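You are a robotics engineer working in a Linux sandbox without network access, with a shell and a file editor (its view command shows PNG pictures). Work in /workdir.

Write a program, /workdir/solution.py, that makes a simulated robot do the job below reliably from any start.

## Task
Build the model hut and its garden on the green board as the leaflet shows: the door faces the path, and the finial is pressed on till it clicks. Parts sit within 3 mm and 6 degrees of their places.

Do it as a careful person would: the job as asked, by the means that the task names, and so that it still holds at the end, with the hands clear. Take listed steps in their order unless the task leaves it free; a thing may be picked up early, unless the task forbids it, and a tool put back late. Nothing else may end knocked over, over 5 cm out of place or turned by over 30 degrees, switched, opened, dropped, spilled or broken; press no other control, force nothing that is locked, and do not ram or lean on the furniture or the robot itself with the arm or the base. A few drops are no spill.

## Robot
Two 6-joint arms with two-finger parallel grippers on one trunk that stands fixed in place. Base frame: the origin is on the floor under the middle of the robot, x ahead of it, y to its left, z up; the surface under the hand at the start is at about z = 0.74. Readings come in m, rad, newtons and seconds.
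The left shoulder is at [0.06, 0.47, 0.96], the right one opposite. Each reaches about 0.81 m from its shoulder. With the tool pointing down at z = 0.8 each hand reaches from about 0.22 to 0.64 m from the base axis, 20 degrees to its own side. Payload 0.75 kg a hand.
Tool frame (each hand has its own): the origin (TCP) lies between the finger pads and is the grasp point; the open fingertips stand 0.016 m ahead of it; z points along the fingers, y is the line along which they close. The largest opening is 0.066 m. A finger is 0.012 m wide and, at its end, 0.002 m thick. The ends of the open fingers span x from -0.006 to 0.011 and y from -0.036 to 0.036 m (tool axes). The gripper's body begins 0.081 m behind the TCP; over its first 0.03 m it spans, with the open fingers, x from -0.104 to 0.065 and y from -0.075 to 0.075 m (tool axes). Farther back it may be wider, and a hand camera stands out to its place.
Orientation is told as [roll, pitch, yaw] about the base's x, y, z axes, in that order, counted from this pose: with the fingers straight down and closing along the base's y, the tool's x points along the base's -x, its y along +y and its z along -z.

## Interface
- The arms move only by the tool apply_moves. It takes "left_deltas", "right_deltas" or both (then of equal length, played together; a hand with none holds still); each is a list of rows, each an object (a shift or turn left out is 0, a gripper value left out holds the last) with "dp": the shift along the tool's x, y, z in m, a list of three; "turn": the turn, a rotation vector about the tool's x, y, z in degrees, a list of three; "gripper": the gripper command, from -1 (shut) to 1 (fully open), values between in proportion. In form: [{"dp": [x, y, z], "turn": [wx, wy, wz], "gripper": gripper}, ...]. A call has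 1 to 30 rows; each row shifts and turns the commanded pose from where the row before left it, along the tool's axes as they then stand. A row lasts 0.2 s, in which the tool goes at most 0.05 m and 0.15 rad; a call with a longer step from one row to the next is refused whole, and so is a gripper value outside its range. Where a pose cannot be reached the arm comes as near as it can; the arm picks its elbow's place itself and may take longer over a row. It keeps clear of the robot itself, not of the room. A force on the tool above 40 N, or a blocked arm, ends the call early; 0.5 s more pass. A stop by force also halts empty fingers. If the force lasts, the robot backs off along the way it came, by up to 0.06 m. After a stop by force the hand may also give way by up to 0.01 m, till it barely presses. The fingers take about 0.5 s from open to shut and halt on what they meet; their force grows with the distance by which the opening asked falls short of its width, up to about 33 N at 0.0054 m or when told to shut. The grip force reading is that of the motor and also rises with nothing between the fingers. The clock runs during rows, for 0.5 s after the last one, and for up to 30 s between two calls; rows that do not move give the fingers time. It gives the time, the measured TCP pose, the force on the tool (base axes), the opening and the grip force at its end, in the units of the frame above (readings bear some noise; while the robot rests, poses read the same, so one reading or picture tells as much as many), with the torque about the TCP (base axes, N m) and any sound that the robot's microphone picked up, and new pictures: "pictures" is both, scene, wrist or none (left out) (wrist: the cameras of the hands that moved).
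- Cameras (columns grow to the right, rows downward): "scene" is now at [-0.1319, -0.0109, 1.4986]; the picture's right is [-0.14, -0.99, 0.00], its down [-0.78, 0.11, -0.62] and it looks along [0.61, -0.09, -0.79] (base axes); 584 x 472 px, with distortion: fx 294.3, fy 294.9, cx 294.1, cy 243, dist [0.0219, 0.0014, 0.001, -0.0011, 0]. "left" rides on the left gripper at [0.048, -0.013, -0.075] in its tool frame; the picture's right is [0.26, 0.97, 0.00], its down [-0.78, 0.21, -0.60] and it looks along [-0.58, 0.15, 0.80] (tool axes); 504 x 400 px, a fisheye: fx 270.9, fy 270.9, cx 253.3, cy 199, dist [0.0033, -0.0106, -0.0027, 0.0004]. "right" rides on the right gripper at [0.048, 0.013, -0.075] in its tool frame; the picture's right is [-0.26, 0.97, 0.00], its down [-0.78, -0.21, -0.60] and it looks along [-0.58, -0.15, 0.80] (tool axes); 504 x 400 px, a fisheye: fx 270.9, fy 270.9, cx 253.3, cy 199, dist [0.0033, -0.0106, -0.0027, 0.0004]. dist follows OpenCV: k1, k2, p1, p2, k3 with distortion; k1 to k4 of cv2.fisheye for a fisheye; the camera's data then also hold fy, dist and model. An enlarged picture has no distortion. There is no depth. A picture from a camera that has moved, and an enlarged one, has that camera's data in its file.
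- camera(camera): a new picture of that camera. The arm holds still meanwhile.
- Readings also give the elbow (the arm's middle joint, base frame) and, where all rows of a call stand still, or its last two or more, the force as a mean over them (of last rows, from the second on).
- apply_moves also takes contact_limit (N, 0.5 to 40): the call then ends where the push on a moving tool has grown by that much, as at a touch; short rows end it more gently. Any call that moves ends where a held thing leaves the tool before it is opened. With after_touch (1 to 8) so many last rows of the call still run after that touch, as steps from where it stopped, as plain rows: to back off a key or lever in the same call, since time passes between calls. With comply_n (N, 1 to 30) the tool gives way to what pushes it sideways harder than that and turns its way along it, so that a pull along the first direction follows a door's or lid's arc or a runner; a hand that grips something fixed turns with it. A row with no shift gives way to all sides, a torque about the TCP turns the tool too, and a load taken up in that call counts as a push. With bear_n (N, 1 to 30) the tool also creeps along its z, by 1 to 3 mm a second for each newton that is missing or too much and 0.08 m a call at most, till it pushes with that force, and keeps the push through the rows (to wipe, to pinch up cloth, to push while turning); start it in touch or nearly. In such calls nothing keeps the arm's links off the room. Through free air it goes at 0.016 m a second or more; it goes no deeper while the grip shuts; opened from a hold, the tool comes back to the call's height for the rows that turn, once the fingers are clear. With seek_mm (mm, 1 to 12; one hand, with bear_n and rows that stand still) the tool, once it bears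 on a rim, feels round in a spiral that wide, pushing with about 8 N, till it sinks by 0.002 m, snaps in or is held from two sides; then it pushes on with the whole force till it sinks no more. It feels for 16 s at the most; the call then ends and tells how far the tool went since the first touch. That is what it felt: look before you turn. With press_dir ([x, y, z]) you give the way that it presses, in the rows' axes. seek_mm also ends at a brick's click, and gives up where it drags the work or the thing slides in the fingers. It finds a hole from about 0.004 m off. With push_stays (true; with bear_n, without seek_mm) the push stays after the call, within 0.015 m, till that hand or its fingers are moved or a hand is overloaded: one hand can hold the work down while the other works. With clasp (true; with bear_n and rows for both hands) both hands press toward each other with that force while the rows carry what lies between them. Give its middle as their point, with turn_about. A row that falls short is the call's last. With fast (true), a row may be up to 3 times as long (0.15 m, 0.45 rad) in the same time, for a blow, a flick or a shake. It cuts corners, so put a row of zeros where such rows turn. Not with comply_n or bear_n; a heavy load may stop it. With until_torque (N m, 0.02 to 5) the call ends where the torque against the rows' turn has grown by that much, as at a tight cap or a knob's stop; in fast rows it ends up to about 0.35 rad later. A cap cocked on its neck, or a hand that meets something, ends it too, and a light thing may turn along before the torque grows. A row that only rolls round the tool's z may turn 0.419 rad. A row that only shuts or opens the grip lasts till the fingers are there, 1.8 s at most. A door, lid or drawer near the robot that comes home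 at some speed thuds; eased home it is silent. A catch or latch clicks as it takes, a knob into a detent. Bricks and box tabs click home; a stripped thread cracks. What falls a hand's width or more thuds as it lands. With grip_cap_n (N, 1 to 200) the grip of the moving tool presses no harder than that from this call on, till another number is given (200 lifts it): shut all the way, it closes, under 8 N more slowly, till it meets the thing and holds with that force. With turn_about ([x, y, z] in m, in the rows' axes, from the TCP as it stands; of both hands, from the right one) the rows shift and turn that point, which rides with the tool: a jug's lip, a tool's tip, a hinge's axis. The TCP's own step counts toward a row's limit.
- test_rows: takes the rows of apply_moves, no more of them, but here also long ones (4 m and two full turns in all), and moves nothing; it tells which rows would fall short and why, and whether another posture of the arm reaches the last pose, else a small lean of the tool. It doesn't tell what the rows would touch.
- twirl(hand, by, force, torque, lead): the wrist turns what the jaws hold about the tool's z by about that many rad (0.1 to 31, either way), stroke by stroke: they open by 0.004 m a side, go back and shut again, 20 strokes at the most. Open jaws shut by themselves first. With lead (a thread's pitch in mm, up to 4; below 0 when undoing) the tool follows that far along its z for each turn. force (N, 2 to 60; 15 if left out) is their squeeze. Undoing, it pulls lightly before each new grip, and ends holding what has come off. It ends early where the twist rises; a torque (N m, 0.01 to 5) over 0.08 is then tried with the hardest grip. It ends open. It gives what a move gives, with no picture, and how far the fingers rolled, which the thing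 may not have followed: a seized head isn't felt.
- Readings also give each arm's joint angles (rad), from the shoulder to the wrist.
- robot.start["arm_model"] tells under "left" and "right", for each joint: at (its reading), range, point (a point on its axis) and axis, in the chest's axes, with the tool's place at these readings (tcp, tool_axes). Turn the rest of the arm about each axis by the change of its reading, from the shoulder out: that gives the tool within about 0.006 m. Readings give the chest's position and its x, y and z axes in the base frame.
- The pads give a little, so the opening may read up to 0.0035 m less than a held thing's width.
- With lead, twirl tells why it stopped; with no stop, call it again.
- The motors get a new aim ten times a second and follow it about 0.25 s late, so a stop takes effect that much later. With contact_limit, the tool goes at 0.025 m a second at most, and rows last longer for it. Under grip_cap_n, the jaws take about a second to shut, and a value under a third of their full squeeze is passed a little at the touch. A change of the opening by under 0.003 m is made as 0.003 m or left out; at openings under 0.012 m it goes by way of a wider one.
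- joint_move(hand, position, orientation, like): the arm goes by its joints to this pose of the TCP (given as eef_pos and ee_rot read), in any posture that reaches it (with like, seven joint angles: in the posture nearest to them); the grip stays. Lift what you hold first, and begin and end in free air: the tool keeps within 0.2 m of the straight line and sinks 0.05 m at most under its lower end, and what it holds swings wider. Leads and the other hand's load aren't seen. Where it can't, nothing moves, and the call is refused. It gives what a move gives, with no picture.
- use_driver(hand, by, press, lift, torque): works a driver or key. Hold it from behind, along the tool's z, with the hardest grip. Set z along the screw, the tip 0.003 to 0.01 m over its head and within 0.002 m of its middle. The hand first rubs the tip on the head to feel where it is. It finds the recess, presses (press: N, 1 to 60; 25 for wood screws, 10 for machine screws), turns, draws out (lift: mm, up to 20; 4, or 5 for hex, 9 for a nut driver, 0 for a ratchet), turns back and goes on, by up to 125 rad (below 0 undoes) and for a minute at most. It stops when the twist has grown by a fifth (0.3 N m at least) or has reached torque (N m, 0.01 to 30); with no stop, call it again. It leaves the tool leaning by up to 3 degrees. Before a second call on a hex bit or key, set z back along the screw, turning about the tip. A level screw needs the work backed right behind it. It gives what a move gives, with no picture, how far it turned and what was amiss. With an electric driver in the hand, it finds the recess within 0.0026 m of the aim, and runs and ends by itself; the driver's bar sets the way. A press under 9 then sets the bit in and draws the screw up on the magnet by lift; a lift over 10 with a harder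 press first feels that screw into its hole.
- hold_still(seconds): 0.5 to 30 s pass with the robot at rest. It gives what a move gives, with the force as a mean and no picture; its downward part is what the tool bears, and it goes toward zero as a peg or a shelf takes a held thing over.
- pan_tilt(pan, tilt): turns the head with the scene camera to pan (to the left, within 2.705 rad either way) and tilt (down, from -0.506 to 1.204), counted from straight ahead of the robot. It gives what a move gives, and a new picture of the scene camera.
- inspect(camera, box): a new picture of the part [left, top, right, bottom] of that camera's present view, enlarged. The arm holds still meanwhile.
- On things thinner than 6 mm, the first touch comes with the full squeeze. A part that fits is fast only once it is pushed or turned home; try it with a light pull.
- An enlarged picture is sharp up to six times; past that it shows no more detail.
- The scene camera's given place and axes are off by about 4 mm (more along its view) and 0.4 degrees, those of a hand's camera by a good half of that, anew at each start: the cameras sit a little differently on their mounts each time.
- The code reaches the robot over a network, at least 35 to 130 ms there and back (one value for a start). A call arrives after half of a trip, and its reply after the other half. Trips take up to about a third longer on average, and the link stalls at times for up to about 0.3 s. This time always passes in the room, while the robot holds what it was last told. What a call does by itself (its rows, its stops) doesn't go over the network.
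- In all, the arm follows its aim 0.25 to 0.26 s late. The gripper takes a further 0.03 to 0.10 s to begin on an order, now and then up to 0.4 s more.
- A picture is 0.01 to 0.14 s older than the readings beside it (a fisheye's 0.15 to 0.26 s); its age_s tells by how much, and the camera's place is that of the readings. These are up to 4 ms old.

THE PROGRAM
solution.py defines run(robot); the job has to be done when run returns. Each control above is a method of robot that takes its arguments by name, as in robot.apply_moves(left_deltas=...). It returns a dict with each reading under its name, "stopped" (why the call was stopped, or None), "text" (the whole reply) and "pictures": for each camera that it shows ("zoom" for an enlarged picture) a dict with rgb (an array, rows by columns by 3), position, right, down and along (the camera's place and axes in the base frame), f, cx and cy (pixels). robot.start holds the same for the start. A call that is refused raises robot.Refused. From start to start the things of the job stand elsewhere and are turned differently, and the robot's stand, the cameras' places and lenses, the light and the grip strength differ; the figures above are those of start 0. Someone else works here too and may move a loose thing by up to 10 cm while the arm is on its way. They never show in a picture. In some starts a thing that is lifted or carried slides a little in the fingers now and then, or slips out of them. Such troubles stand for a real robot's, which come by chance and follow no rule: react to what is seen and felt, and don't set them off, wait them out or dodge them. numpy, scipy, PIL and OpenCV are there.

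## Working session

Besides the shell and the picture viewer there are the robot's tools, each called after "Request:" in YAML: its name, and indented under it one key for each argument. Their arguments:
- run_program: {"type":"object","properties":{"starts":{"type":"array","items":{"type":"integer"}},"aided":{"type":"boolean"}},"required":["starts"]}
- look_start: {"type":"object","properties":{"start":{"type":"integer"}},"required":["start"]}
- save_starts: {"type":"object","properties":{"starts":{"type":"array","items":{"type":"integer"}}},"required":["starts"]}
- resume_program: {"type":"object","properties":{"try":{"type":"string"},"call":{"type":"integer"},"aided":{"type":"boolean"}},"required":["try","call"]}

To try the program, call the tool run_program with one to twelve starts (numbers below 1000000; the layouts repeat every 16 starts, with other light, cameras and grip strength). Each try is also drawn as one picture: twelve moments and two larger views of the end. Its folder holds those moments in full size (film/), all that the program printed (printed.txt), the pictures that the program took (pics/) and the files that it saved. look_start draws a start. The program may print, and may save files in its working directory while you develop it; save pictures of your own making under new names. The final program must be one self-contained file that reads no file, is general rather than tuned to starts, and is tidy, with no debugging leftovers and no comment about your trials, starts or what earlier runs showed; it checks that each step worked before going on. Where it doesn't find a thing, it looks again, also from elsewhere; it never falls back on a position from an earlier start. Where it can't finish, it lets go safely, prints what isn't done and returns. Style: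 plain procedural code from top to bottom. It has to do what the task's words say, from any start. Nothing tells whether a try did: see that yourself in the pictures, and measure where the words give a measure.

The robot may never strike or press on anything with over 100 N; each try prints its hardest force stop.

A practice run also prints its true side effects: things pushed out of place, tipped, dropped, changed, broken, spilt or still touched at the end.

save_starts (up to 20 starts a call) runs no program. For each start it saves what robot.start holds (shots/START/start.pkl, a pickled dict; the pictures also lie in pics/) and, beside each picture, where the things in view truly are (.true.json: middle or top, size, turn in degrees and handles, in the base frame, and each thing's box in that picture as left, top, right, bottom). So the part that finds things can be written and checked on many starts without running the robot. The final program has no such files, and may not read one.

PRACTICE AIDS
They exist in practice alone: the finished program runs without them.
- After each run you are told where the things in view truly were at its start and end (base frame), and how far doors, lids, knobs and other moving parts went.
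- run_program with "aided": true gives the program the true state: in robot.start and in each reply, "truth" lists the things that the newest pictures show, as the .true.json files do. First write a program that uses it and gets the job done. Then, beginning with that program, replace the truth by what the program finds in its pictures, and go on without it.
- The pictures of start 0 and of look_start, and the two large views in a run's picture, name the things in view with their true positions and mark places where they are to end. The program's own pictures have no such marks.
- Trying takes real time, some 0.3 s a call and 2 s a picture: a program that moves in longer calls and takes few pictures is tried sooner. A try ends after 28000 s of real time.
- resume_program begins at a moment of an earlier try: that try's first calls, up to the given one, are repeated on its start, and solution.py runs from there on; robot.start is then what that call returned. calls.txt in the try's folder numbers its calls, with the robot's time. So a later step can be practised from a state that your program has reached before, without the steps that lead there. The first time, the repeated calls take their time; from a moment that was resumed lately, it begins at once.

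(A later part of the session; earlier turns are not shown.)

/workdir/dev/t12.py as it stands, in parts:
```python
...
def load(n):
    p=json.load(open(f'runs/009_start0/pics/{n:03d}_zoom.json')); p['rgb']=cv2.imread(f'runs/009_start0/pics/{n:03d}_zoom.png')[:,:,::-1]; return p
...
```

Request:
run_program:
  starts: [2048,2049,2051,2053,2056,2058,2061,2063]

```text
start 2048: the program ran to its end; ended at 2090 s after 1467 calls; force stops 0; side effects: none; picture: runs/044_start2048/film.png
truly, at the start (base frame, m): green garden board middle [0.44, -0.047, 0.75], turned -86.0 degrees; grooved corner post middle [0.52, 0.345, 0.784], turned -90.0 degrees; grooved corner post middle [0.52, 0.285, 0.784], turned -90.0 degrees; grooved corner post middle [0.52, 0.225, 0.784], turned -90.0 degrees; grooved corner post middle [0.52, 0.165, 0.784], turned -90.0 degrees; plain wall panel middle [0.455, 0.2, 0.779], turned -90.0 degrees; window wall panel middle [0.39, 0.31, 0.779], turned -90.0 degrees; window wall panel middle [0.455, 0.31, 0.779], turned -90.0 degrees; door wall panel middle [0.39, 0.2, 0.779], turned -90.0 degrees; large roof tier middle [0.476, -0.301, 0.765], turned -83.0 degrees; medium roof tier middle [0.312, -0.317, 0.761], turned -83.0 degrees; small roof tier middle [0.296, -0.456, 0.763], turned -83.0 degrees; tree trunk middle [0.538, -0.434, 0.791], turned -83.0 degrees; wide tree crown middle [0.406, -0.452, 0.756], turned -83.0 degrees; small tree crown middle [0.482, -0.441, 0.758], turned -83.0 degrees; rain barrel middle [0.27, 0.31, 0.765], turned -90.0 degrees
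truly, at the end (base frame, m): green garden board middle [0.44, -0.047, 0.75], turned -86.0 degrees; grooved corner post middle [0.428, 0.025, 0.79], turned -86.0 degrees; grooved corner post middle [0.503, 0.03, 0.79], turned 2.0 degrees; grooved corner post middle [0.432, -0.051, 0.79], turned -86.0 degrees; grooved corner post middle [0.508, -0.047, 0.79], turned 94.0 degrees; window wall panel middle [0.469, -0.049, 0.795], turned 2.0 degrees; door wall panel middle [0.429, -0.013, 0.795], turned -87.0 degrees; large roof tier middle [0.467, -0.01, 0.843], turned 168.0 degrees; medium roof tier middle [0.467, -0.01, 0.867], turned -147.0 degrees; small roof tier middle [0.467, -0.01, 0.889], turned -153.0 degrees; tree trunk middle [0.498, -0.134, 0.797], turned -87.0 degrees; wide tree crown middle [0.498, -0.134, 0.817], turned -72.0 degrees; small tree crown middle [0.497, -0.133, 0.843], turned -102.0 degrees; rain barrel middle [0.422, -0.115, 0.771], turned 108.0 degrees; picket fence middle [0.354, 0.04, 0.771], turned 94.0 degrees; picket fence middle [0.362, -0.078, 0.771], turned -86.0 degrees
The hut and its garden are built.

start 2049: the program ran to its end; ended at 2636 s after 1677 calls; force stops 0; side effects: none; picture: runs/044_start2049/film.png
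truly, at the start (base frame, m): green garden board middle [0.452, 0.008, 0.75], turned -8.0 degrees; grooved corner post middle [0.52, 0.395, 0.784], turned -90.0 degrees; grooved corner post middle [0.52, 0.335, 0.784], turned -90.0 degrees; grooved corner post middle [0.52, 0.275, 0.784], turned -90.0 degrees; grooved corner post middle [0.52, 0.215, 0.784], turned -90.0 degrees; plain wall panel middle [0.455, 0.25, 0.779], turned -90.0 degrees; window wall panel middle [0.39, 0.36, 0.779], turned -90.0 degrees; window wall panel middle [0.455, 0.36, 0.779], turned -90.0 degrees; door wall panel middle [0.39, 0.25, 0.779], turned -90.0 degrees; large roof tier middle [0.485, -0.231, 0.765], turned -93.0 degrees; medium roof tier middle [0.32, -0.217, 0.761], turned -93.0 degrees; small roof tier middle [0.28, -0.352, 0.763], turned -93.0 degrees; tree trunk middle [0.523, -0.373, 0.791], turned -93.0 degrees; wide tree crown middle [0.39, -0.367, 0.756], turned -93.0 degrees; small tree crown middle [0.466, -0.37, 0.758], turned -93.0 degrees; rain barrel middle [0.27, 0.36, 0.765], turned -90.0 degrees
truly, at the end (base frame, m): green garden board middle [0.452, 0.008, 0.75], turned -8.0 degrees; grooved corner post middle [0.379, 0.01, 0.79], turned -97.0 degrees; grooved corner post middle [0.389, 0.086, 0.79], turned -98.0 degrees; grooved corner post middle [0.454, -0.001, 0.79], turned -8.0 degrees; window wall panel middle [0.384, 0.048, 0.795], turned -98.0 degrees; door wall panel middle [0.416, 0.004, 0.795], turned -8.0 degrees; large roof tier middle [0.422, 0.044, 0.843], turned 175.0 degrees; medium roof tier middle [0.423, 0.044, 0.867], turned 171.0 degrees; small roof tier middle [0.423, 0.043, 0.889], turned -146.0 degrees; tree trunk middle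 [0.548, 0.047, 0.797], turned -8.0 degrees; wide tree crown middle [0.548, 0.046, 0.817], turned -69.0 degrees; small tree crown middle [0.549, 0.046, 0.843], turned -129.0 degrees; rain barrel middle [0.515, -0.023, 0.771], turned -142.0 degrees; picket fence middle [0.35, -0.059, 0.771], turned -8.0 degrees; picket fence middle [0.466, -0.075, 0.771], turned 172.0 degrees; picket fence middle [0.532, -0.084, 0.771], turned -8.0 degrees
The hut and its garden are built.

start 2051: the program ran to its end; ended at 1972 s after 1343 calls; force stops 0; side effects: none; picture: runs/044_start2051/film.png
truly, at the start (base frame, m): green garden board middle [0.376, -0.059, 0.75], turned -87.0 degrees; grooved corner post middle [0.52, 0.345, 0.784], turned -90.0 degrees; grooved corner post middle [0.52, 0.285, 0.784], turned -90.0 degrees; grooved corner post middle [0.52, 0.225, 0.784], turned -90.0 degrees; grooved corner post middle [0.52, 0.165, 0.784], turned -90.0 degrees; plain wall panel middle [0.455, 0.2, 0.779], turned -90.0 degrees; window wall panel middle [0.39, 0.31, 0.779], turned -90.0 degrees; window wall panel middle [0.455, 0.31, 0.779], turned -90.0 degrees; door wall panel middle [0.39, 0.2, 0.779], turned -90.0 degrees; large roof tier middle [0.485, -0.3, 0.765], turned -90.0 degrees; medium roof tier middle [0.32, -0.295, 0.761], turned -90.0 degrees; small roof tier middle [0.287, -0.431, 0.763], turned -90.0 degrees; tree trunk middle [0.53, -0.44, 0.791], turned -90.0 degrees; wide tree crown middle [0.397, -0.441, 0.756], turned -90.0 degrees; small tree crown middle [0.473, -0.44, 0.758], turned -90.0 degrees; rain barrel middle [0.27, 0.31, 0.765], turned -90.0 degrees
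truly, at the end (base frame, m): green garden board middle [0.376, -0.059, 0.75], turned -87.0 degrees; grooved corner post middle [0.365, 0.013, 0.79], turned -88.0 degrees; grooved corner post middle [0.441, 0.018, 0.79], turned 93.0 degrees; grooved corner post middle [0.369, -0.063, 0.79], turned 3.0 degrees; grooved corner post middle [0.445, -0.059, 0.79], turned -87.0 degrees; window wall panel middle [0.407, -0.061, 0.795], turned 2.0 degrees; door wall panel middle [0.367, -0.024, 0.795], turned -87.0 degrees; large roof tier middle [0.403, -0.023, 0.843], turned -133.0 degrees; medium roof tier middle [0.404, -0.023, 0.867], turned -117.0 degrees; small roof tier middle [0.403, -0.023, 0.889], turned 134.0 degrees; tree trunk middle [0.432, -0.146, 0.797], turned -100.0 degrees; wide tree crown middle [0.432, -0.147, 0.817], turned -107.0 degrees; small tree crown middle [0.432, -0.147, 0.843], turned -73.0 degrees; rain barrel middle [0.358, -0.126, 0.771], turned -70.0 degrees; picket fence middle [0.292, 0.029, 0.771], turned 93.0 degrees; picket fence middle [0.298, -0.088, 0.771], turned 93.0 degrees
The hut and its garden are built.

start 2053: the program ran to its end; ended at 1792 s after 1275 calls; force stops 0; side effects: none; picture: runs/044_start2053/film.png
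truly, at the start (base frame, m): green garden board middle [0.44, 0.065, 0.75], turned -180.0 degrees; grooved corner post middle [0.52, 0.445, 0.784], turned -90.0 degrees; grooved corner post middle [0.52, 0.385, 0.784], turned -90.0 degrees; grooved corner post middle [0.52, 0.325, 0.784], turned -90.0 degrees; grooved corner post middle [0.52, 0.265, 0.784], turned -90.0 degrees; plain wall panel middle [0.455, 0.3, 0.779], turned -90.0 degrees; window wall panel middle [0.39, 0.41, 0.779], turned -90.0 degrees; window wall panel middle [0.455, 0.41, 0.779], turned -90.0 degrees; door wall panel middle [0.39, 0.3, 0.779], turned -90.0 degrees; large roof tier middle [0.51, -0.216, 0.765], turned -98.0 degrees; medium roof tier middle [0.347, -0.187, 0.761], turned -98.0 degrees; small roof tier middle [0.295, -0.317, 0.763], turned -98.0 degrees; tree trunk middle [0.534, -0.361, 0.791], turned -98.0 degrees; wide tree crown middle [0.403, -0.343, 0.756], turned -98.0 degrees; small tree crown middle [0.478, -0.353, 0.758], turned -98.0 degrees; rain barrel middle [0.27, 0.41, 0.765], turned -90.0 degrees
truly, at the end (base frame, m): green garden board middle [0.44, 0.065, 0.75], turned -180.0 degrees; grooved corner post middle [0.513, -0.002, 0.79], turned 0.0 degrees; grooved corner post middle [0.437, 0.073, 0.79], turned -90.0 degrees; grooved corner post middle [0.437, -0.003, 0.79], turned 1.0 degrees; plain wall panel middle [0.476, -0.003, 0.795], turned 0.0 degrees; window wall panel middle [0.437, 0.036, 0.795], turned -90.0 degrees; door wall panel middle [0.475, 0.073, 0.795], turned -180.0 degrees; large roof tier middle [0.475, 0.036, 0.843], turned 179.0 degrees; medium roof tier middle [0.475, 0.035, 0.867], turned 165.0 degrees; small roof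 tier middle [0.475, 0.035, 0.889], turned -175.0 degrees; tree trunk middle [0.35, 0.012, 0.797], turned -75.0 degrees; wide tree crown middle [0.35, 0.013, 0.817], turned 105.0 degrees; small tree crown middle [0.35, 0.013, 0.843], turned 119.0 degrees; rain barrel middle [0.374, 0.087, 0.771], turned 15.0 degrees; picket fence middle [0.532, 0.145, 0.771], turned 0.0 degrees; picket fence middle [0.416, 0.145, 0.771], turned 0.0 degrees
The hut and its garden are built.

start 2056: the program ran to its end; ended at 2593 s after 1714 calls; force stops 0; side effects: none; picture: runs/044_start2056/film.png
truly, at the start (base frame, m): green garden board middle [0.446, 0.058, 0.75], turned -2.0 degrees; grooved corner post middle [0.573, 0.445, 0.784], turned -91.0 degrees; grooved corner post middle [0.573, 0.385, 0.784], turned -91.0 degrees; grooved corner post middle [0.572, 0.325, 0.784], turned -91.0 degrees; grooved corner post middle [0.571, 0.265, 0.784], turned -91.0 degrees; plain wall panel middle [0.506, 0.301, 0.779], turned -91.0 degrees; window wall panel middle [0.443, 0.412, 0.779], turned -91.0 degrees; window wall panel middle [0.508, 0.411, 0.779], turned -91.0 degrees; door wall panel middle [0.441, 0.302, 0.779], turned -91.0 degrees; large roof tier middle [0.555, -0.201, 0.765], turned -101.0 degrees; medium roof tier middle [0.394, -0.163, 0.761], turned -101.0 degrees; small roof tier middle [0.335, -0.29, 0.763], turned -101.0 degrees; tree trunk middle [0.571, -0.347, 0.791], turned -101.0 degrees; wide tree crown middle [0.441, -0.321, 0.756], turned -101.0 degrees; small tree crown middle [0.516, -0.336, 0.758], turned -101.0 degrees; rain barrel middle [0.323, 0.414, 0.765], turned -91.0 degrees
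truly, at the end (base frame, m): green garden board middle [0.414, 0.04, 0.75], turned 1.0 degrees; grooved corner post middle [0.342, 0.03, 0.79], turned -179.0 degrees; grooved corner post middle [0.34, 0.107, 0.79], turned -179.0 degrees; grooved corner post middle [0.418, 0.031, 0.79], turned -89.0 degrees; window wall panel middle [0.341, 0.068, 0.795], turned -90.0 degrees; door wall panel middle [0.379, 0.031, 0.795], turned 0.0 degrees; large roof tier middle [0.379, 0.07, 0.843], turned 180.0 degrees; medium roof tier middle [0.379, 0.07, 0.867], turned 169.0 degrees; small roof tier middle [0.379, 0.069, 0.889], turned 139.0 degrees; tree trunk middle [0.504, 0.092, 0.797], turned -120.0 degrees; wide tree crown middle [0.504, 0.093, 0.817], turned 46.0 degrees; small tree crown middle [0.504, 0.093, 0.843], turned -90.0 degrees; rain barrel middle [0.481, 0.018, 0.771], turned -58.0 degrees; picket fence middle [0.323, -0.042, 0.771], turned 0.0 degrees; picket fence middle [0.441, -0.04, 0.771], turned 1.0 degrees; picket fence middle [0.508, -0.039, 0.771], turned 1.0 degrees
The hut and its garden are built.

start 2058: the program ran to its end; ended at 2806 s after 1806 calls; force stops 0; side effects: none; picture: runs/044_start2058/film.png
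truly, at the start (base frame, m): green garden board middle [0.484, 0.0, 0.75], turned 26.0 degrees; grooved corner post middle [0.57, 0.395, 0.784], turned -90.0 degrees; grooved corner post middle [0.57, 0.335, 0.784], turned -90.0 degrees; grooved corner post middle [0.57, 0.275, 0.784], turned -90.0 degrees; grooved corner post middle [0.57, 0.215, 0.784], turned -90.0 degrees; plain wall panel middle [0.505, 0.25, 0.779], turned -90.0 degrees; window wall panel middle [0.44, 0.36, 0.779], turned -90.0 degrees; window wall panel middle [0.505, 0.36, 0.779], turned -90.0 degrees; door wall panel middle [0.44, 0.25, 0.779], turned -90.0 degrees; large roof tier middle [0.533, -0.247, 0.765], turned -87.0 degrees; medium roof tier middle [0.368, -0.25, 0.761], turned -87.0 degrees; small roof tier middle [0.341, -0.387, 0.763], turned -87.0 degrees; tree trunk middle [0.584, -0.385, 0.791], turned -87.0 degrees; wide tree crown middle [0.452, -0.392, 0.756], turned -87.0 degrees; small tree crown middle [0.527, -0.388, 0.758], turned -87.0 degrees; rain barrel middle [0.32, 0.36, 0.765], turned -90.0 degrees
truly, at the end (base frame, m): green garden board middle [0.484, -0.009, 0.75], turned 5.0 degrees; grooved corner post middle [0.411, -0.024, 0.79], turned -85.0 degrees; grooved corner post middle [0.404, 0.052, 0.79], turned -84.0 degrees; grooved corner post middle [0.487, -0.017, 0.79], turned -85.0 degrees; window wall panel middle [0.407, 0.014, 0.795], turned -85.0 degrees; door wall panel middle [0.449, -0.02, 0.795], turned 5.0 degrees; large roof tier middle [0.444, 0.02, 0.843], turned -162.0 degrees; medium roof tier middle [0.445, 0.02, 0.867], turned -177.0 degrees; small roof tier middle [0.445, 0.02, 0.889], turned -161.0 degrees; wide tree crown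 middle [0.567, 0.052, 0.817], turned -154.0 degrees; small tree crown middle [0.568, 0.052, 0.843], turned -98.0 degrees; rain barrel middle [0.551, -0.024, 0.771], turned -72.0 degrees; picket fence middle [0.399, -0.097, 0.771], turned 5.0 degrees; picket fence middle [0.515, -0.086, 0.771], turned -175.0 degrees; picket fence middle [0.582, -0.08, 0.771], turned 5.0 degrees; roof finial middle [0.445, 0.02, 0.909], turned -87.0 degrees
The hut and its garden are built.

start 2061: the program ran to its end; ended at 2074 s after 1473 calls; force stops 0; side effects: none; picture: runs/044_start2061/film.png
truly, at the start (base frame, m): green garden board middle [0.397, -0.088, 0.75], turned -91.0 degrees; grooved corner post middle [0.52, 0.295, 0.784], turned -90.0 degrees; grooved corner post middle [0.52, 0.235, 0.784], turned -90.0 degrees; grooved corner post middle [0.52, 0.175, 0.784], turned -90.0 degrees; grooved corner post middle [0.52, 0.115, 0.784], turned -90.0 degrees; plain wall panel middle [0.455, 0.15, 0.779], turned -90.0 degrees; window wall panel middle [0.39, 0.26, 0.779], turned -90.0 degrees; window wall panel middle [0.455, 0.26, 0.779], turned -90.0 degrees; door wall panel middle [0.39, 0.15, 0.779], turned -90.0 degrees; large roof tier middle [0.489, -0.349, 0.765], turned -94.0 degrees; medium roof tier middle [0.325, -0.333, 0.761], turned -94.0 degrees; small roof tier middle [0.283, -0.467, 0.763], turned -94.0 degrees; tree trunk middle [0.525, -0.492, 0.791], turned -94.0 degrees; wide tree crown middle [0.393, -0.484, 0.756], turned -94.0 degrees; small tree crown middle [0.468, -0.488, 0.758], turned -94.0 degrees; rain barrel middle [0.27, 0.26, 0.765], turned -90.0 degrees
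truly, at the end (base frame, m): green garden board middle [0.397, -0.088, 0.75], turned -91.0 degrees; grooved corner post middle [0.39, -0.015, 0.79], turned 89.0 degrees; grooved corner post middle [0.467, -0.017, 0.79], turned -92.0 degrees; grooved corner post middle [0.389, -0.091, 0.79], turned -91.0 degrees; grooved corner post middle [0.465, -0.093, 0.79], turned -1.0 degrees; window wall panel middle [0.428, -0.092, 0.795], turned -2.0 degrees; door wall panel middle [0.39, -0.053, 0.795], turned -91.0 degrees; large roof tier middle [0.428, -0.053, 0.843], turned -105.0 degrees; medium roof tier middle [0.427, -0.054, 0.867], turned -92.0 degrees; small roof tier middle [0.427, -0.054, 0.889], turned -35.0 degrees; tree trunk middle [0.447, -0.179, 0.797], turned -92.0 degrees; wide tree crown middle [0.447, -0.179, 0.817], turned -91.0 degrees; small tree crown middle [0.446, -0.179, 0.843], turned -84.0 degrees; rain barrel middle [0.374, -0.154, 0.771], turned 119.0 degrees; picket fence middle [0.319, 0.006, 0.771], turned 89.0 degrees; picket fence middle [0.317, -0.112, 0.771], turned 89.0 degrees
The hut and its garden are built.

start 2063: the program ran to its end; ended at 2512 s after 1653 calls; force stops 0; side effects: none; picture: runs/044_start2063/film.png
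truly, at the start (base frame, m): green garden board middle [0.521, 0.099, 0.75], turned 11.0 degrees; grooved corner post middle [0.62, 0.495, 0.784], turned -90.0 degrees; grooved corner post middle [0.62, 0.435, 0.784], turned -90.0 degrees; grooved corner post middle [0.62, 0.375, 0.784], turned -90.0 degrees; grooved corner post middle [0.62, 0.315, 0.784], turned -90.0 degrees; plain wall panel middle [0.555, 0.35, 0.779], turned -90.0 degrees; window wall panel middle [0.49, 0.46, 0.779], turned -90.0 degrees; window wall panel middle [0.555, 0.46, 0.779], turned -90.0 degrees; door wall panel middle [0.49, 0.35, 0.779], turned -90.0 degrees; large roof tier middle [0.595, -0.156, 0.765], turned -93.0 degrees; medium roof tier middle [0.431, -0.141, 0.761], turned -93.0 degrees; small roof tier middle [0.39, -0.275, 0.763], turned -93.0 degrees; tree trunk middle [0.632, -0.298, 0.791], turned -93.0 degrees; wide tree crown middle [0.499, -0.291, 0.756], turned -93.0 degrees; small tree crown middle [0.575, -0.295, 0.758], turned -93.0 degrees; rain barrel middle [0.37, 0.46, 0.765], turned -90.0 degrees
truly, at the end (base frame, m): green garden board middle [0.508, 0.093, 0.75], turned -14.0 degrees; grooved corner post middle [0.435, 0.101, 0.79], turned 77.0 degrees; grooved corner post middle [0.454, 0.176, 0.79], turned 77.0 degrees; grooved corner post middle [0.509, 0.084, 0.79], turned 77.0 degrees; window wall panel middle [0.445, 0.14, 0.795], turned -105.0 degrees; door wall panel middle [0.472, 0.092, 0.795], turned -12.0 degrees; large roof tier middle [0.481, 0.131, 0.843], turned -144.0 degrees; medium roof tier middle [0.482, 0.131, 0.867], turned 157.0 degrees; small roof tier middle [0.481, 0.13, 0.889], turned 161.0 degrees; tree trunk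 middle [0.608, 0.122, 0.797], turned 78.0 degrees; wide tree crown middle [0.607, 0.123, 0.817], turned 48.0 degrees; small tree crown middle [0.608, 0.123, 0.843], turned -102.0 degrees; rain barrel middle [0.567, 0.056, 0.771], turned 167.0 degrees; picket fence middle [0.4, 0.037, 0.771], turned 166.0 degrees; picket fence middle [0.513, 0.009, 0.771], turned -14.0 degrees; picket fence middle [0.579, -0.007, 0.771], turned -13.0 degrees
The hut and its garden are built.
```

```bash
cd /workdir; for f in runs/044_*/log.txt; do echo $f; grep -E "< seek .*(roof|crown)|GRASPFAIL|< grasp False" $f | sed -E 's/^([0-9]+) c[0-9]+ t[0-9]+ < //; s/seek //; s/\[[-0-9. ]+\](\[)/\1/' | cut -c1-44 | tr '\n' ';'; echo; done; python3 dev/s.py 044 | grep -E "^20" | cut -c1-200; grep -E "draw_near|push_back|slide " runs/042_start2088/log.txt runs/042_start2072/log.txt runs/044_start2056/log.txt | cut -c1-170
```

```text
runs/044_start2048/log.txt
True large roof[0.0 0.0 -82.6];True medium roof[0.0 0.0 -83.1];True small roof[-4.6 -3.7 -58.4];grasp False w29.5 [-152.2 85.7 18.7];True small roof[-0.0 -0.0 0.1];True wide crown[0.0 0.0 -82.5];True small crown[-0.0 0.0 -83.0];
runs/044_start2049/log.txt
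grasp False w44.0 [137.1 97.7 -21.6];True large roof[0.0 0.1 -96.8];True large roof[-0.0 0.0 -97.3];True medium roof[4.2 1.8 -65.6];True small roof[-2.8 5.9 120.0];True wide crown[-0.0 0.0 -93.0];True wide crown[-0.0 -0.0 0.1];True small crown[-0.0 0.0 -93.3];True small crown[-0.0 -0.0 0.2];
runs/044_start2051/log.txt
True large roof[0.0 0.0 -89.4];True medium roof[2.8 -4.4 126.0];grasp False w44.0 [-163.2 53.9 25.5];True medium roof[-0.1 -0.7 127.3];True small roof[0.0 0.0 -90.1];True wide crown[-0.2 -20.4 -178.6];True small crown[0.0 0.0 -90.5];
runs/044_start2053/log.txt
True large roof[0.0 0.0 -99.1];True medium roof[0.0 0.0 -98.7];True small roof[4.0 4.2 59.7];True wide crown[0.0 0.0 -98.9];True small crown[-0.0 0.0 -98.5];
runs/044_start2056/log.txt
True large roof[-0.0 0.0 -101.5];True medium roof[4.0 -1.7 4.8];True small roof[-4.7 -2.0 -60.4];True wide crown[-0.0 0.0 -100.8];True wide crown[0.0 0.0 -0.3];True small crown[-0.0 0.0 -101.8];True small crown[0.0 -0.0 1.0];
runs/044_start2058/log.txt
grasp False w66.0 [93.0 154.1 0.3];True large roof[0.0 0.0 -88.2];True medium roof[0.0 -0.0 -88.4];True small roof[0.0 7.7 60.4];True wide crown[-0.0 0.0 -87.8];True wide crown[0.0 0.0 -0.2];True small crown[-0.0 0.0 -88.0];True small crown[18.2 10.8 59.4];
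runs/044_start2061/log.txt
True large roof[-0.0 0.0 -93.3];True medium roof[0.0 -0.0 -93.5];True small roof[3.7 6.1 60.1];True wide crown[0.0 0.0 -93.4];True small crown[-0.0 0.0 -93.5];
runs/044_start2063/log.txt
True large roof[-0.0 0.0 -93.2];True medium roof[0.0 -0.0 -93.0];True small roof[-2.7 5.9 122.6];True wide crown[-0.0 0.0 -92.2];True wide crown[-0.0 0.0 0.6];True small crown[-0.0 0.0 -92.6];True small crown[0.0 0.0 0.2];
2048 po po po pov po do wiv wi wi pl la0 la me0 me sm0 sm0 sm fiP tr wi0 wi sm0 sm fe fev fe fe bav ba | t2090  OK
2049 po po po po do wi wi pl la0 la0 la me0 me sm0 sm fiP trv tr2 wi0 wiv wi0 wi sm0 smv sm0 sm fe fev fe2 fev fe bav ba | t2636  OK
2051 po po po po do wi wi pl la0 la me0 me0 me sm0 sm fiP tr wi0 wi sm0 sm fe fe fe bav ba | t1972  OK
2053 po po po po do wi wi pl la0 la me0 me sm0 sm fiP tr wi0 wi sm0 sm fe fe fe ba | t1792  OK
2056 bo0 po po po2 po do wi wi pl la0 la me0 me sm0 sm fiP trv tr wi0 wiv wi0 wi sm0 smv sm0 sm fe fev fe3 fev fe bav ba | t2593  OK
2058 bo0 bo0 po po po po do wi wi pl la0 la me0 me sm0 sm fiP trv tr wi0 wiv wi0 wi sm0 smv sm0 sm fev fe fev fe fev fe bav ba2 fi0 | t2806 la[1.9 0.3 0.1] me[1.8 0.4 0.0] sm[1.7 0.6 0.1] fi[1.7 -0.1 
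2061 po po po pov po do wiv wi wi pl la0 la me0 me sm0 sm fiP tr wi0 wi sm0 sm fe fev fe fe2 bav ba | t2074  OK
2063 bo0 po po po po do wi wi pl la0 la me0 me sm0 sm fiP trv tr wi0 wiv wi0 wi sm0 smv sm0 sm fe fev fe fe bav ba fi0 fi0 | t2512  OK
runs/042_start2088/log.txt:25 c59 t144 > draw_near [444.3 59.0 739.8][0.0 -0.0 -1.7]
runs/042_start2088/log.txt:27 c76 t197 > slide left[409.3 39.0 739.8][0.0 -0.0 -1.7]
runs/042_start2088/log.txt:27 c80 t206 < slide None [402.2 34.2 740.0][0.0 0.0 -1.5]
runs/042_start2088/log.txt:28 c84 t216 < draw_near None [403.3 33.7 740.0][-0.0 0.0 -0.6]
runs/042_start2088/log.txt:268 c1393 t2008 > push_back [403.3 33.0 739.8][0.1 -0.1 -0.7]
runs/042_start2088/log.txt:268 c1393 t2008 < push_back None [403.3 33.0 739.8][0.1 -0.1 -0.7]
runs/042_start2072/log.txt:25 c59 t147 > draw_near [444.8 59.4 739.8][0.0 -0.0 -1.7]
runs/042_start2072/log.txt:27 c72 t194 > slide left[409.8 59.4 739.8][0.0 -0.0 -1.7]
runs/042_start2072/log.txt:27 c76 t203 < slide None [414.7 64.1 740.0][0.0 0.0 0.4]
runs/042_start2072/log.txt:28 c80 t213 < draw_near None [415.5 62.4 740.0][-0.0 0.0 1.5]
runs/042_start2072/log.txt:258 c1357 t2044 > push_back [415.2 61.3 740.0][0.1 -0.0 1.5]
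runs/042_start2072/log.txt:258 c1357 t2044 < push_back None [415.2 61.3 740.0][0.1 -0.0 1.5]
runs/044_start2056/log.txt:25 c59 t146 > draw_near [445.6 58.6 739.8][0.0 -0.0 -1.8]
runs/044_start2056/log.txt:27 c75 t199 > slide left[410.6 38.6 739.8][0.0 -0.0 -1.8]
runs/044_start2056/log.txt:27 c79 t208 < slide None [412.4 41.8 740.0][0.0 0.0 -0.3]
runs/044_start2056/log.txt:28 c83 t218 < draw_near None [413.4 40.1 740.0][-0.0 -0.0 0.7]
runs/044_start2056/log.txt:306 c1683 t2541 > push_back [412.8 39.4 740.0][0.1 -0.1 0.7]
runs/044_start2056/log.txt:306 c1683 t2541 < push_back None [412.8 39.4 740.0][0.1 -0.1 0.7]
```

```bash
cd /workdir; sed -n 58,215p src/j_board.py
```

```text
SLIDE_ERROR = np.array([6.0, 0.0, 0.0]) * MM  # a slide may end this much short of its goal, or beyond it
IN_PLACE = 0.044  # so far from its berth the board may be left


def imagine(world, T, count):
    """The world as it would be with the board at T and so many steps done."""
    board = {**world['board'], 'T': T}
    built = [{**body(step['name'], SHAPES[step['name']], step['home'], board), 'found': True}
             for step in world['steps'][:count]]
    return {**world, 'board': board, 'things': [world['leaflet'], board] + world['trays'] + built}


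def hardship(world, T, index, bound):
    """What it would cost to set in the part of a step if the board lay at T; infinite from the bound on."""
    scene = imagine(world, T, index + 1)
    part = scene['things'][-1]
    cost, arm, _, _ = plan(scene, part, placed(part), placed(part), world['steps'][index]['depth'], bound)
    return np.inf if arm is None else cost


def free_to_slide(world, goal):
    board = world['board']
    way = step_of(inverse(placed(board)) @ goal)
    others = [(thing, inverse(placed(thing))) for thing in without(known(world), *family(world, board))]
    gaps = [min(gap_between(board, other, back @ placed(board) @ step_pose(way * share), 0.012)
                for other, back in others) for share in np.linspace(0, 1, 5)]
    return min(gaps) > gaps[0] - 0.001 and gaps[-1] > 0.008


# Where the board can be pinched, between two holes or between a hole and its edge:
# the middle, the heading of the line along which the fingers close, the width and a cost.
WEBS = ([((HUT[0] + x, HUT[1] + y), 90 * (y == 0), 55.2, 0.0) for x, y in ((38, 0), (0, 38), (-38, 0), (0, -38))]
        + [((104.2, BARREL_HOLE[1]), 0, 51.6, 4.0), ((-106.7, HUT[1] - 38), 0, 46.6, 4.0)])


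def web_grips():
    """Poses of a hand that pinches the board, in the board's frame, with the width held and a cost."""
    for (middle, across, width, cost), flip, tilt in product(WEBS, (-90, 90), np.radians(np.arange(-32, 33, 8))):
        turn = pointing((across + flip) * DEG, tilt, 0)
        tip = np.array([*middle, 12.5 + 5 * abs(np.sin(tilt))]) + 3 * turn[:, 2] * (1, 1, 0)
        yield pose((tip - turn[:, 2] * FINGERTIP) * MM, turn), width, cost + (tilt / 0.4) ** 2


def edge_grips(way):
    """Poses of a hand with its fingertips against the edge that is behind when the board goes this way."""
    half = np.array([0.13, 0.1, 0.0])
    inward = np.sign(way) * np.eye(3)[np.argmax(np.abs(way[:2]) / half[:2])]
    edge = np.clip(-way * (half @ np.abs(inward)) / (way @ inward), -half + 0.04, half - 0.04)
    edge = np.where(inward == 0, edge * (1, 1, 0), -inward * (half + 0.005)) + UP * 0.009
    for flip, tilt in product((0, np.pi), np.radians(np.arange(8, 49, 8))):
        turn = pointing(np.arctan2(inward[1], inward[0]), tilt, flip)
        yield pose(edge - turn[:, 2] * FINGERTIP * MM, turn), FULL_OPENING, (tilt / 0.7) ** 2


def plan_slide(world, grips, goal):
    """The arm, the grip and its width that suit best for sliding the board to a pose, if any do."""
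    board = world['board']
    fixed = [(thing, inverse(placed(thing))) for thing in without(known(world), board)]
    best = HARDEST, None, None, None
    for (grip, width, cost), arm in product(grips, world['arms']):
        cost += reach_cost(arm, placed(board) @ grip, HOVER) + reach_cost(arm, goal @ grip, HOVER)
        if cost < best[0]:
            cost += room_cost(world, arm, board, placed(board), placed(board) @ grip, FULL_OPENING, fixed)
            best = (cost, arm, grip, width) if cost < best[0] else best
    return best[1:]


def plan_push(world):
    """The arm, the grip, its width and the goal for pushing the board back to near its berth."""
    board = world['board']
    way = (world['berth'] - placed(board))[:3, 3]
    goal = shifted(placed(board), way - 0.015 * unit(way))
    grips = edge_grips(way @ placed(board)[:3, :3]) if free_to_slide(world, goal) else []
    return (*plan_slide(world, grips, goal), goal)


def easier_pose(world):
    """If a seat is hard to reach, a pose of the board that makes it easier. It is as near the berth as may be,
    or at least where the board can be pushed back from once all is built."""
    now, berth = placed(world['board']), world['berth']
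    costs = {k: hardship(world, now, k, HARDEST) for k, step in enumerate(world['steps']) if step['part'] is None}
    best = min(max(costs.values()), HARDEST) - (4.0 if world['drawn'] else 1.0), None
    front = max(tray_fronts(world))
    options = []
    for back, side, turn in product((-0.075, -0.04, 0.0, 0.035, 0.065, 0.08, 0.1, 0.13, 0.165, 0.2),
                                    (-0.05, -0.02, 0.0, 0.02, 0.05), range(-24, 25, 12)):
        T, way = pose(berth[:3, 3] + (-back, side, 0), rot_z(turn * DEG) @ berth[:3, :3]), np.hypot(back, side)
        if T[0, 3] >= min(front + 0.1, berth[0, 3]):
            options.append((0.8 * (way > IN_PLACE) + 6 * way + 0.01 * abs(turn), way, T))
    for effort, way, T in sorted(options, key=lambda option: option[0]):
        if effort + EASY > best[0] or not free_to_slide(world, T):
            continue
        if way > IN_PLACE and plan_push(imagine(world, shifted(T, -SLIDE_ERROR), len(world['steps'])))[0] is None:
            effort += 8.0
        worst = 0.0
        for k in sorted(costs, key=costs.get, reverse=True):
            if worst < np.inf:
                cost = hardship(world, shifted(T, SLIDE_ERROR), k, best[0] - effort)
                worst, costs[k] = max(worst, cost), max(costs[k], cost)
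        best = best if worst == np.inf else (effort + worst, T)
    return best[1]


def slide(world, arm, grip, goal):
    """Moves the hand, and the board with it. The aim is then set on by what the hand lags, unless that is too much."""
    for share in (1.0, 0.6, 0.6):
        T = placed(arm['hand'])
        path = [q + arm['lead'] for q in straight(arm, T, T @ step_pose(share * step_of(inverse(T) @ goal @ grip)))]
        moved = play(world, arm, rows_through(arm, path, 6.0))
        if not moved or length(error_of(arm, goal @ grip, np.zeros(3))[:3]) > 0.035:
            break
    follow(world, arm, [arm['q']], 6.0)
    T = placed(arm['hand']) @ inverse(grip)
    put(world, world['board'], None, pose((*T[:2, 3], TABLE_Z), rot_z(heading(T))), doubt((3, 3, 0.2), (0.05, 0.05, 2)))
    arm['holds'] = None


def draw_near(world):
    """Slides the board to where the hands reach all its seats, unless they do already."""
    board = world['board']
    for _ in range(3):
        world['berth'] = world['berth'] if world['drawn'] else placed(board)
        goal = easier_pose(world)
        if goal is None or astray(board, goal) < 0.008:
            return
        arm, grip, width = plan_slide(world, web_grips(), goal)
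        if arm is None:
            return
        if grasp(world, arm, board, grip, width):
            slide(world, arm, inverse(board['T']), goal)
            world['drawn'] = True
        withdraw(world, arm)
        if not seek(world, board):
            return


def push_back(world):
    """Pushes the board back to near where it was drawn from."""
    board = world['board']
    for _ in range(3):
        way = (world['berth'] - placed(board))[:3, 3]
        if not (world['drawn'] and board['found'] and length(way) > IN_PLACE):
            return
        arm, grip, width, goal = plan_push(world)
        if arm is None:
            return
        behind, arm['width'] = shifted(placed(board) @ grip, -0.012 * unit(way)), width
        set_grip(world, arm, width)
        if (travel(world, arm, shifted(behind, UP * HOVER))
                and follow(world, arm, straight(arm, placed(arm['hand']), behind), 8.0)):
            slide(world, arm, grip, goal)
            T = placed(arm['hand'])
            follow(world, arm, straight(arm, T, shifted(T, -0.015 * unit(way))), 8.0)
        withdraw(world, arm)
        seek(world, board)
```

```bash
cd /workdir; ls runs/044_start2058 | grep -v "^f[0-9]\|pkl" ; ls runs/044_start2058/film | head -20 | tr '\n' ' '; echo; grep -E "press|centre_roofs|END|look_over" runs/044_start2058/log.txt | cut -c1-330; echo; for f in runs/0{39,41,42,44}_*/log.txt; do grep "END" $f | grep -oE "(la|fi)\[[-0-9. ]+\]" | sed -E 's/^(..)\[([-0-9.]+) .*/\2/' | tr '\n' '/'; echo -n ' '; done
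```

```text
calls.txt
film
film.png
log.txt
pics
printed.txt
solution.py
texts.txt
00_0s.png 01_55s.png 02_120s.png 03_254s.png 04_407s.png 05_633s.png 06_964s.png 07_1190s.png 08_1512s.png 09_1858s.png 10_2287s.png 11_2806s.png 
154 c833 t1215 > press 0.6 0.4 0.2 0.1
158 c855 t1247 < press None 0.7 0.3 0.4 0.5 snap
158 c855 t1247 > centre_roofs 
158 c855 t1247 < centre_roofs None 0.7 0.3 0.4 0.5
322 c1751 t2724 > look_over finial
323 c1755 t2730 < look_over True [2.1 -0.8 0.9]
323 c1755 t2730 > centre_roofs 
329 c1783 t2772 < centre_roofs None 1.7 1.7 1.6 1.6
329 c1783 t2772 > look_over small crown
330 c1788 t2782 < look_over True [0.3 0.4 0.4]
330 c1788 t2782 > look_over fence
331 c1793 t2792 < look_over True [0.6 -0.0 0.2]
331 c1793 t2792 > look_over fence
332 c1797 t2795 < look_over True [0.4 0.0 0.2]
332 c1797 t2795 > look_over fence
333 c1801 t2798 < look_over True [0.4 -0.1 0.3]
333 c1801 t2798 > look_over barrel
334 c1805 t2801 < look_over True [0.4 0.3 0.5]
334 c1806 t2806 END po[0.3 0.0 0.3] po[0.2 -0.0 0.1] po[0.1 0.0 0.5] po[0.0 -0.0 0.0] do[0.2 0.4 0.1] wi[0.0 0.0 0.0] wi[0.2 -0.3 0.3] pl[0.0 0.0 0.0] la[1.9 0.3 0.1] me[1.8 0.4 0.0] sm[1.7 0.6 0.1] fi[1.7 -0.1 0.2] tr[0.1 0.2 0.2] wi[0.5 0.1 0.4] sm[0.3 0.5 0.3] fe[0.6 -0.1 0.2] fe[0.4 0.1 0.2] fe[0.4 -0.1 0.3] ba[0.4 0.3 0.5]

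0.9/0.2/ 0.6/0.8/ 1.6/1.1/ 1.6/1.7/ 0.6/0.3/ 0.8/0.4/ 0.4/0.7/ 0.6/0.8/ 0.6/0.1/ 0.1/0.3/ 1.2/0.9/ 1.8/1.0/ 0.5/0.4/ 2.0/1.4/ 0.2/0.9/ 1.6/0.9/ 1.0/1.0/ 1.2/1.5/ 1.3/1.7/ 0.7/0.1/ 1.2/1.2/ 1.4/0.8/ 1.0/0.6/ 1.9/1.2/ 0.7/0.6/ 0.3/0.6/ 1.6/1.4/ 1.0/0.4/ 1.3/1.2/ 1.2/0.4/ 1.1/0.3/ 0.8/0.4/ 0.9/0.4/ 1.6/1.2/ 0.6/1.0/ 0.4/0.5/ 1.0/0.3/ 1.9/1.7/ 1.0/0.3/ 0.9/0.5/ 
```

```bash
cd /workdir; awk '$1>=318 && $1<=329' runs/044_start2058/log.txt | cut -c1-220; echo; awk '$1>=158 && $1<=323' runs/044_start2058/log.txt | grep -E "REPLY|sink|grasp [lr]" | cut -c1-120 | head -70
```

```text
318 c1728 t2673 fit ['r', 'r', 's'] True 0.8s barrel 0.95/63 [0.0 -0.0 0.5][0.2 0.1 0.1] |
319 c1733 t2678 fit ['r', 'r', 's'] True 0.9s barrel 1.00/104 [-0.1 0.1 0.3][-0.2 -0.1 0.0] board 0.93/770 [-0.0 0.0 0.0][-0.0 0.0 0.0] |
319 c1733 t2678 < place True [0.1 0.3 0.2]
319 c1733 t2678 DUMP push
319 c1733 t2678 > push_back [456.7 -16.4 739.7][0.0 -0.1 6.3]
319 c1737 t2692 > slide left[503.6 -17.0 739.8][0.0 -0.1 6.3]
319 c1741 t2703 < slide None [491.5 -28.5 740.0][0.0 0.0 4.7]
319 c1742 t2706 > withdraw 
319 c1746 t2718 < withdraw None 
319 c1746 t2718 > seek board[492 -29 740]
320 c1747 t2718 fit ['s'] True 0.4s board 0.70/347 [-3.6 15.6 -0.0][-0.0 -0.0 0.1] |
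320 c1747 t2718 < seek True board[486.6 -13.3 740.0][-0.0 -0.0 4.8]
320 c1747 t2718 < push_back None [486.6 -13.3 740.0][-0.0 -0.0 4.8]
320 c1747 t2718 > review 
320 c1748 t2724 > seek board[487 -13 740]
321 c1749 t2724 fit ['s'] True 0.4s board 0.92/400 [0.1 -0.0 0.0][-0.0 -0.0 0.0] |
321 c1749 t2724 < seek True board[486.7 -13.3 740.0][-0.0 -0.0 4.8]
322 c1751 t2724 fit ['s', 's'] True 0.6s  |
322 c1751 t2724 > look_over finial
323 c1755 t2730 fit ['l', 'l', 's'] True 0.8s finial 0.80/67 [-0.9 -0.3 -0.6][-0.1 -0.6 0.0] board 0.89/609 [0.0 0.0 0.0][0.0 -0.0 0.0] |
323 c1755 t2730 < look_over True [2.1 -0.8 0.9]
323 c1755 t2730 > centre_roofs 
323 c1755 t2730 > grasp left finial tilt -24
324 c1761 t2743 fit ['l', 'l', 's'] True 1.1s finial 0.78/134 [0.1 -0.2 0.2][-0.1 0.1 0.0] |
324 c1761 t2743 > line_up [3.8 -2.2 42.6][0.3 0.4 0.3]
324 c1763 t2749 < line_up True [-0.8 -0.1 12.7][0.1 0.2 -0.4]
325 c1766 t2749 fit ['l', 'l', 's'] True 0.7s finial 0.77/151 [-0.0 0.0 0.0][-0.0 0.1 -0.0] |
325 c1767 t2751   cr [0.9 0.9 -5.0] ()  left [-0.5 -0.7 1.9] sl [0.6 0.9 0.1 -0.9 -1.0 -0.5] w39.6
325 c1768 t2753   cr [-0.5 -0.7 -5.0] ()  left [-1.1 -0.4 -1.7] sl [0.2 0.8 1.1 -1.1 -0.9 0.5] w39.6
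325 c1769 t2754   cr [-1.1 -0.4 -2.6] ()  left [0.7 1.1 -0.7] sl [-0.1 0.9 0.1 -0.5 -0.7 -0.4] w39.6
325 c1770 t2756   cr [0.7 1.1 -0.7] ()  left [0.3 1.6 -0.2] sl [0.4 0.9 -0.8 -0.9 1.0 -0.4] w39.6
325 c1771 t2758 < grasp True w22.8 [1.4 0.0 -0.3][-0.0 -0.4 0.0]
326 c1774 t2758 fit ['l', 'l', 's'] True 1.0s finial 0.61/72 [0.1 0.1 -0.3][-0.1 0.0 0.0] board 0.92/495 [-0.1 0.0 0.0][-0.0 -0.0 -0.0] |
327 c1774 t2758 fit ['l', 'l', 's'] True 1.0s finial 0.78/67 [-0.4 -1.9 -0.0][-5.5 1.5 0.0] board 0.91/491 [-0.1 0.0 0.0][-0.0 -0.0 -0.0] |
328 c1774 t2758 fit ['l', 'l', 's'] True 1.0s finial 0.85/64 [-0.2 -2.1 0.5][-7.9 1.5 0.1] board 0.91/491 [-0.1 0.0 0.0][-0.0 -0.0 -0.0] |
328 c1775 t2762   cr [3.5 2.9 0.0] ()  left [2.0 1.1 0.1] sl [1.4 0.8 -0.1 -1.2 0.8 -0.4] w22.8
328 c1776 t2764   cr [2.0 1.1 0.0] ()  left [2.0 0.8 0.1] sl [2.1 0.6 0.8 -1.5 -0.2 -0.4] w22.8
328 c1777 t2766   cr [2.0 0.8 0.0] ()  left [0.9 1.3 -0.2] sl [2.0 1.1 1.5 -1.3 -0.8 0.1] w22.8
328 c1778 t2767   cr [0.9 1.3 0.0] ()  left [1.2 1.3 0.1] sl [2.8 1.0 1.8 -1.2 -0.7 -0.1] w22.8
329 c1783 t2772 fit ['l', 'l', 's'] True 1.0s finial 0.85/145 [-0.3 1.6 -0.1][-0.3 -0.0 -0.0] board 0.90/700 [0.0 -0.0 0.0][-0.0 -0.0 -0.0] |
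329 c1783 t2772 < centre_roofs None 1.7 1.7 1.6 1.6
329 c1783 t2772 > look_over small crown

158 c855 t1247 > grasp right trunk tilt -30
163 c889 t1320 > sink [-0.9 -1.7 6.0][-0.4 0.1 0.3]
163 c897 t1333 < sink -0.0014 [-0.5 -0.6 -1.4][-0.4 0.2 0.5]
165 c905 t1339 > grasp left trunk tilt -36
170 c938 t1397 > sink [-0.9 1.4 5.5][0.4 0.2 -0.0]
170 c948 t1414 < sink 0.0012 [-0.3 1.5 -8.8][0.4 0.4 0.2]
172 c956 t1420 > grasp right wide crown tilt -18
178 c986 t1488 > grasp right wide crown tilt -24
185 c1015 t1548 > sink [0.8 2.7 13.8][0.7 0.1 -0.0]
185 c1023 t1563 < sink -0.0005 [-0.8 -1.7 -0.5][0.4 0.1 0.3]
187 c1031 t1568 > grasp left wide crown tilt 24
193 c1062 t1618 > grasp left wide crown tilt 24
198 c1090 t1656 > sink [-2.1 -2.4 16.2][-0.3 -0.1 -0.4]
201 c1116 t1687 < sink 0.0026 [0.1 -0.3 -37.4][-0.1 -0.1 -0.2]
203 c1125 t1694 > grasp right small crown tilt -6
209 c1154 t1764 > grasp right small crown tilt 0
216 c1185 t1830 > sink [-2.4 -0.5 10.6][-0.3 0.0 0.4]
216 c1190 t1840 < sink 0.0002 [-0.1 0.8 0.2][-0.6 0.4 0.4]
218 c1198 t1845 > grasp left small crown tilt -30
231 c1234 t1904 > grasp left small crown tilt -36
244 c1265 t1982 > sink [-1.9 -0.7 8.2][0.1 -0.2 -0.5]
247 c1286 t2015 < sink 0.0039 [-0.2 -0.9 -12.1][-0.3 0.0 0.1]
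253 c1298 t2028 > grasp left fence tilt -36
258 c1332 t2085 > sink [1.7 -1.3 12.7][-0.7 -0.4 0.1]
258 c1341 t2100 < sink 0.0007 [-1.9 -1.6 0.7][-0.8 -0.6 0.4]
261 c1352 t2107 > grasp right fence tilt -30
266 c1385 t2153 > sink [-2.0 1.0 10.8][0.2 -0.1 0.4]
266 c1408 t2190 < sink 0.0012 [-0.7 -0.7 -8.8][0.3 -0.3 0.4]
268 c1416 t2196 > grasp left fence tilt -18
277 c1449 t2254 > sink [0.1 2.1 9.6][0.2 -0.3 0.0]
277 c1454 t2264 < sink 0.0000 [-1.0 0.8 0.0][0.7 -0.2 -0.3]
279 c1462 t2270 > grasp right fence tilt -18
284 c1496 t2323 > sink [-0.6 0.8 10.1][-0.2 0.3 -0.3]
284 c1508 t2343 < sink 0.0012 [0.0 -0.9 -8.8][-0.3 0.4 -0.3]
286 c1516 t2349 > grasp left fence tilt -18
295 c1550 t2408 > sink [0.7 0.2 10.8][0.4 -0.2 -0.3]
295 c1554 t2417 < sink -0.0002 [-0.5 0.6 -0.2][0.3 -0.3 -0.2]
297 c1562 t2423 > grasp right fence tilt -18
302 c1598 t2477 > sink [0.5 -0.6 9.6][-0.4 -0.3 -0.1]
302 c1613 t2501 < sink 0.0004 [-0.6 -0.3 -9.6][-0.4 -0.4 0.3]
304 c1621 t2507 > grasp left barrel tilt -24
309 c1652 t2567 > sink [-3.1 0.2 8.7][0.6 0.0 -0.9]
309 c1657 t2575 < sink -0.0022 [0.2 2.3 -2.2][1.0 0.3 -0.7]
311 c1665 t2581 > grasp right barrel tilt -36
316 c1696 t2628 > sink [2.9 2.2 14.7][0.2 -0.5 -0.1]
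316 c1706 t2645 < sink 0.0087 [0.7 1.4 -1.3][1.5 -0.6 0.6]
317 c1713 t2653 > sink [-1.3 2.5 11.1][1.3 0.2 -0.1]
317 c1725 t2673 < sink 0.0010 [0.1 -0.9 -9.0][1.8 -0.5 -0.2]
323 c1755 t2730 > grasp left finial tilt -24
```

```bash
cd /workdir; for f in runs/0{29,30,31,39,41,42,44}_*/log.txt; do awk -v f=$f '/< press/{s=s" P:"$7"/"$10} /< look_over/&&lo{s=s" L:"$7; lo=0} /> look_over finial/{lo=1} /> centre_roofs/{c=1;g=0} c&&/> grasp/{g++} /< centre_roofs/{c=0; if(g){s=s" C"g":"$7"/"$10; any=1}} END{if(any) print f, s}' $f; done | sed 's/runs.//; s/.log.txt//'; ls shots | head -3; python3 -c "
import json,glob
f=glob.glob('/workdir/shots/*/pics/*scene*.true.json')[0]; d=json.load(open(f)); print(str(d)[:400])"; grep -n "def creep" -A42 src/f_move.py
```

```text
029_start89  P:2.2/2.9 C1:0.3/0.7 L:[0.6
030_start94  P:1.9/1.1 L:[1.2 C1:1.6/0.6
042_start2079  P:1.5/1.2 L:[3.1 C1:1.1/0.5
042_start2088  P:2.5/3.2 C1:1.1/0.4 L:[0.2
042_start2095  P:0.7/1.4 L:[2.1 C1:0.9/0.4
044_start2058  P:0.7/0.5 L:[2.1 C1:1.7/1.6
044_start2063  P:0.7/0.6 L:[10.6 C2:0.7/0.5
0
1
10
{'time_s': 0.0, 'things': [{'name': 'green garden board', 'centre': [0.376, -0.059, 0.75], 'size': [0.26, 0.2, 0.02], 'yaw': -87.0, 'tilt': 0, 'foot_top_z': [0.74, 0.76], 'box': [237, 214, 319, 275]}, {'name': 'grooved corner post', 'centre': [0.52, 0.345, 0.784], 'size': [0.02, 0.02, 0.08], 'yaw': -90.0, 'tilt': 0, 'foot_top_z': [0.744, 0.824], 'box': [151, 215, 166, 232]}, {'name': 'grooved corn
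90:def creep(world, arm, shift, point, push=0.0):
91-    """Shifts a point of the hand by a little. The step is the one that is likeliest to do it, given how far each joint
92-    is from overcoming its friction. A push that is pent up counts toward the shift, so repeated steps press no harder;
93-    push is the force with which the point is to bear on what is under it."""
94-    effect = jacobian(arm, arm['q'] + arm['offsets'], carry(placed(arm['hand']), point))
95-    rates = np.linalg.inv(effect)[:, :3]
96-    sag, friction = friction_of(arm, arm['q'])
97-    slack, best = arm['lead'] - sag + GIVE * effect[2] * push, shift - UP * push * 2 * MM
98-    edge = np.clip(slack, -friction, friction)
99-    slack = edge + np.sign(slack) * np.maximum(np.abs(slack) - 1.15 * friction - 0.0005, 0)
100-    for size in (12.0, 4.0, 1.3, 0.4, 0.12):
101-        steps = best + GRID * size * MM
102-        cost = 0.1 * (length(steps - shift) / (MM + 3 * MM * push)) ** 2
103-        for scale in (1.0,) if push else (0.8, 1.0, 1.2):
104-            pull = steps @ rates.T + slack + (scale - 1) * edge
105-            moved = (pull - np.clip(pull, -scale * friction, scale * friction)) @ effect[:3].T
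106-            cost += (((moved - shift) / (np.array([0.2, 0.2, 0.7]) * MM)) ** 2).sum(1)
107-        best = steps[cost.argmin()]
108-    count = 1 + int(length(best) / (10 * MM))
109-    return play(world, arm, [{'dp': (tool_at(arm, arm['q'] + arm['lead'])[:3, :3].T @ best / count).tolist()}] * count)
110-
111-
112-def set_grip(world, arm, opening):
113-    return play(world, arm, [{'gripper': float(np.clip(opening / (FULL_OPENING / 2) - 1, -1, 1))}])
114-
115-
116-# ---------------------------------------------------------------- free ways
117-
118-def obstacles(world, arm, *left_out):
119-    """The shapes that the arm has to keep clear of, each with the inverse of its pose."""
120-    things = [thing for thing in without(known(world), *left_out) if not rides_on(thing, arm)]
121-    found = [(thing, inverse(placed(thing))) for thing in things]
122-    for other in without(world['arms'], arm):
123-        found += [(piece, inverse(placed(other['hand']) @ at)) for piece, at in hand_pieces(other, other['opening'])]
124-    return found
125-
126-
127-def clearance(pieces, poses, fixed, enough=0.03):
128-    """The least gap that pieces riding on a hand leave to the table, the robot and the obstacles, over its poses."""
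129-    middles = np.array([carry(inverse(back), form['middle']) for form, back in fixed]).reshape(-1, 3)
130-    reaches = np.array([form['reach'] for form, _ in fixed])
131-    for T in poses:
132-        for piece, at in pieces:
```

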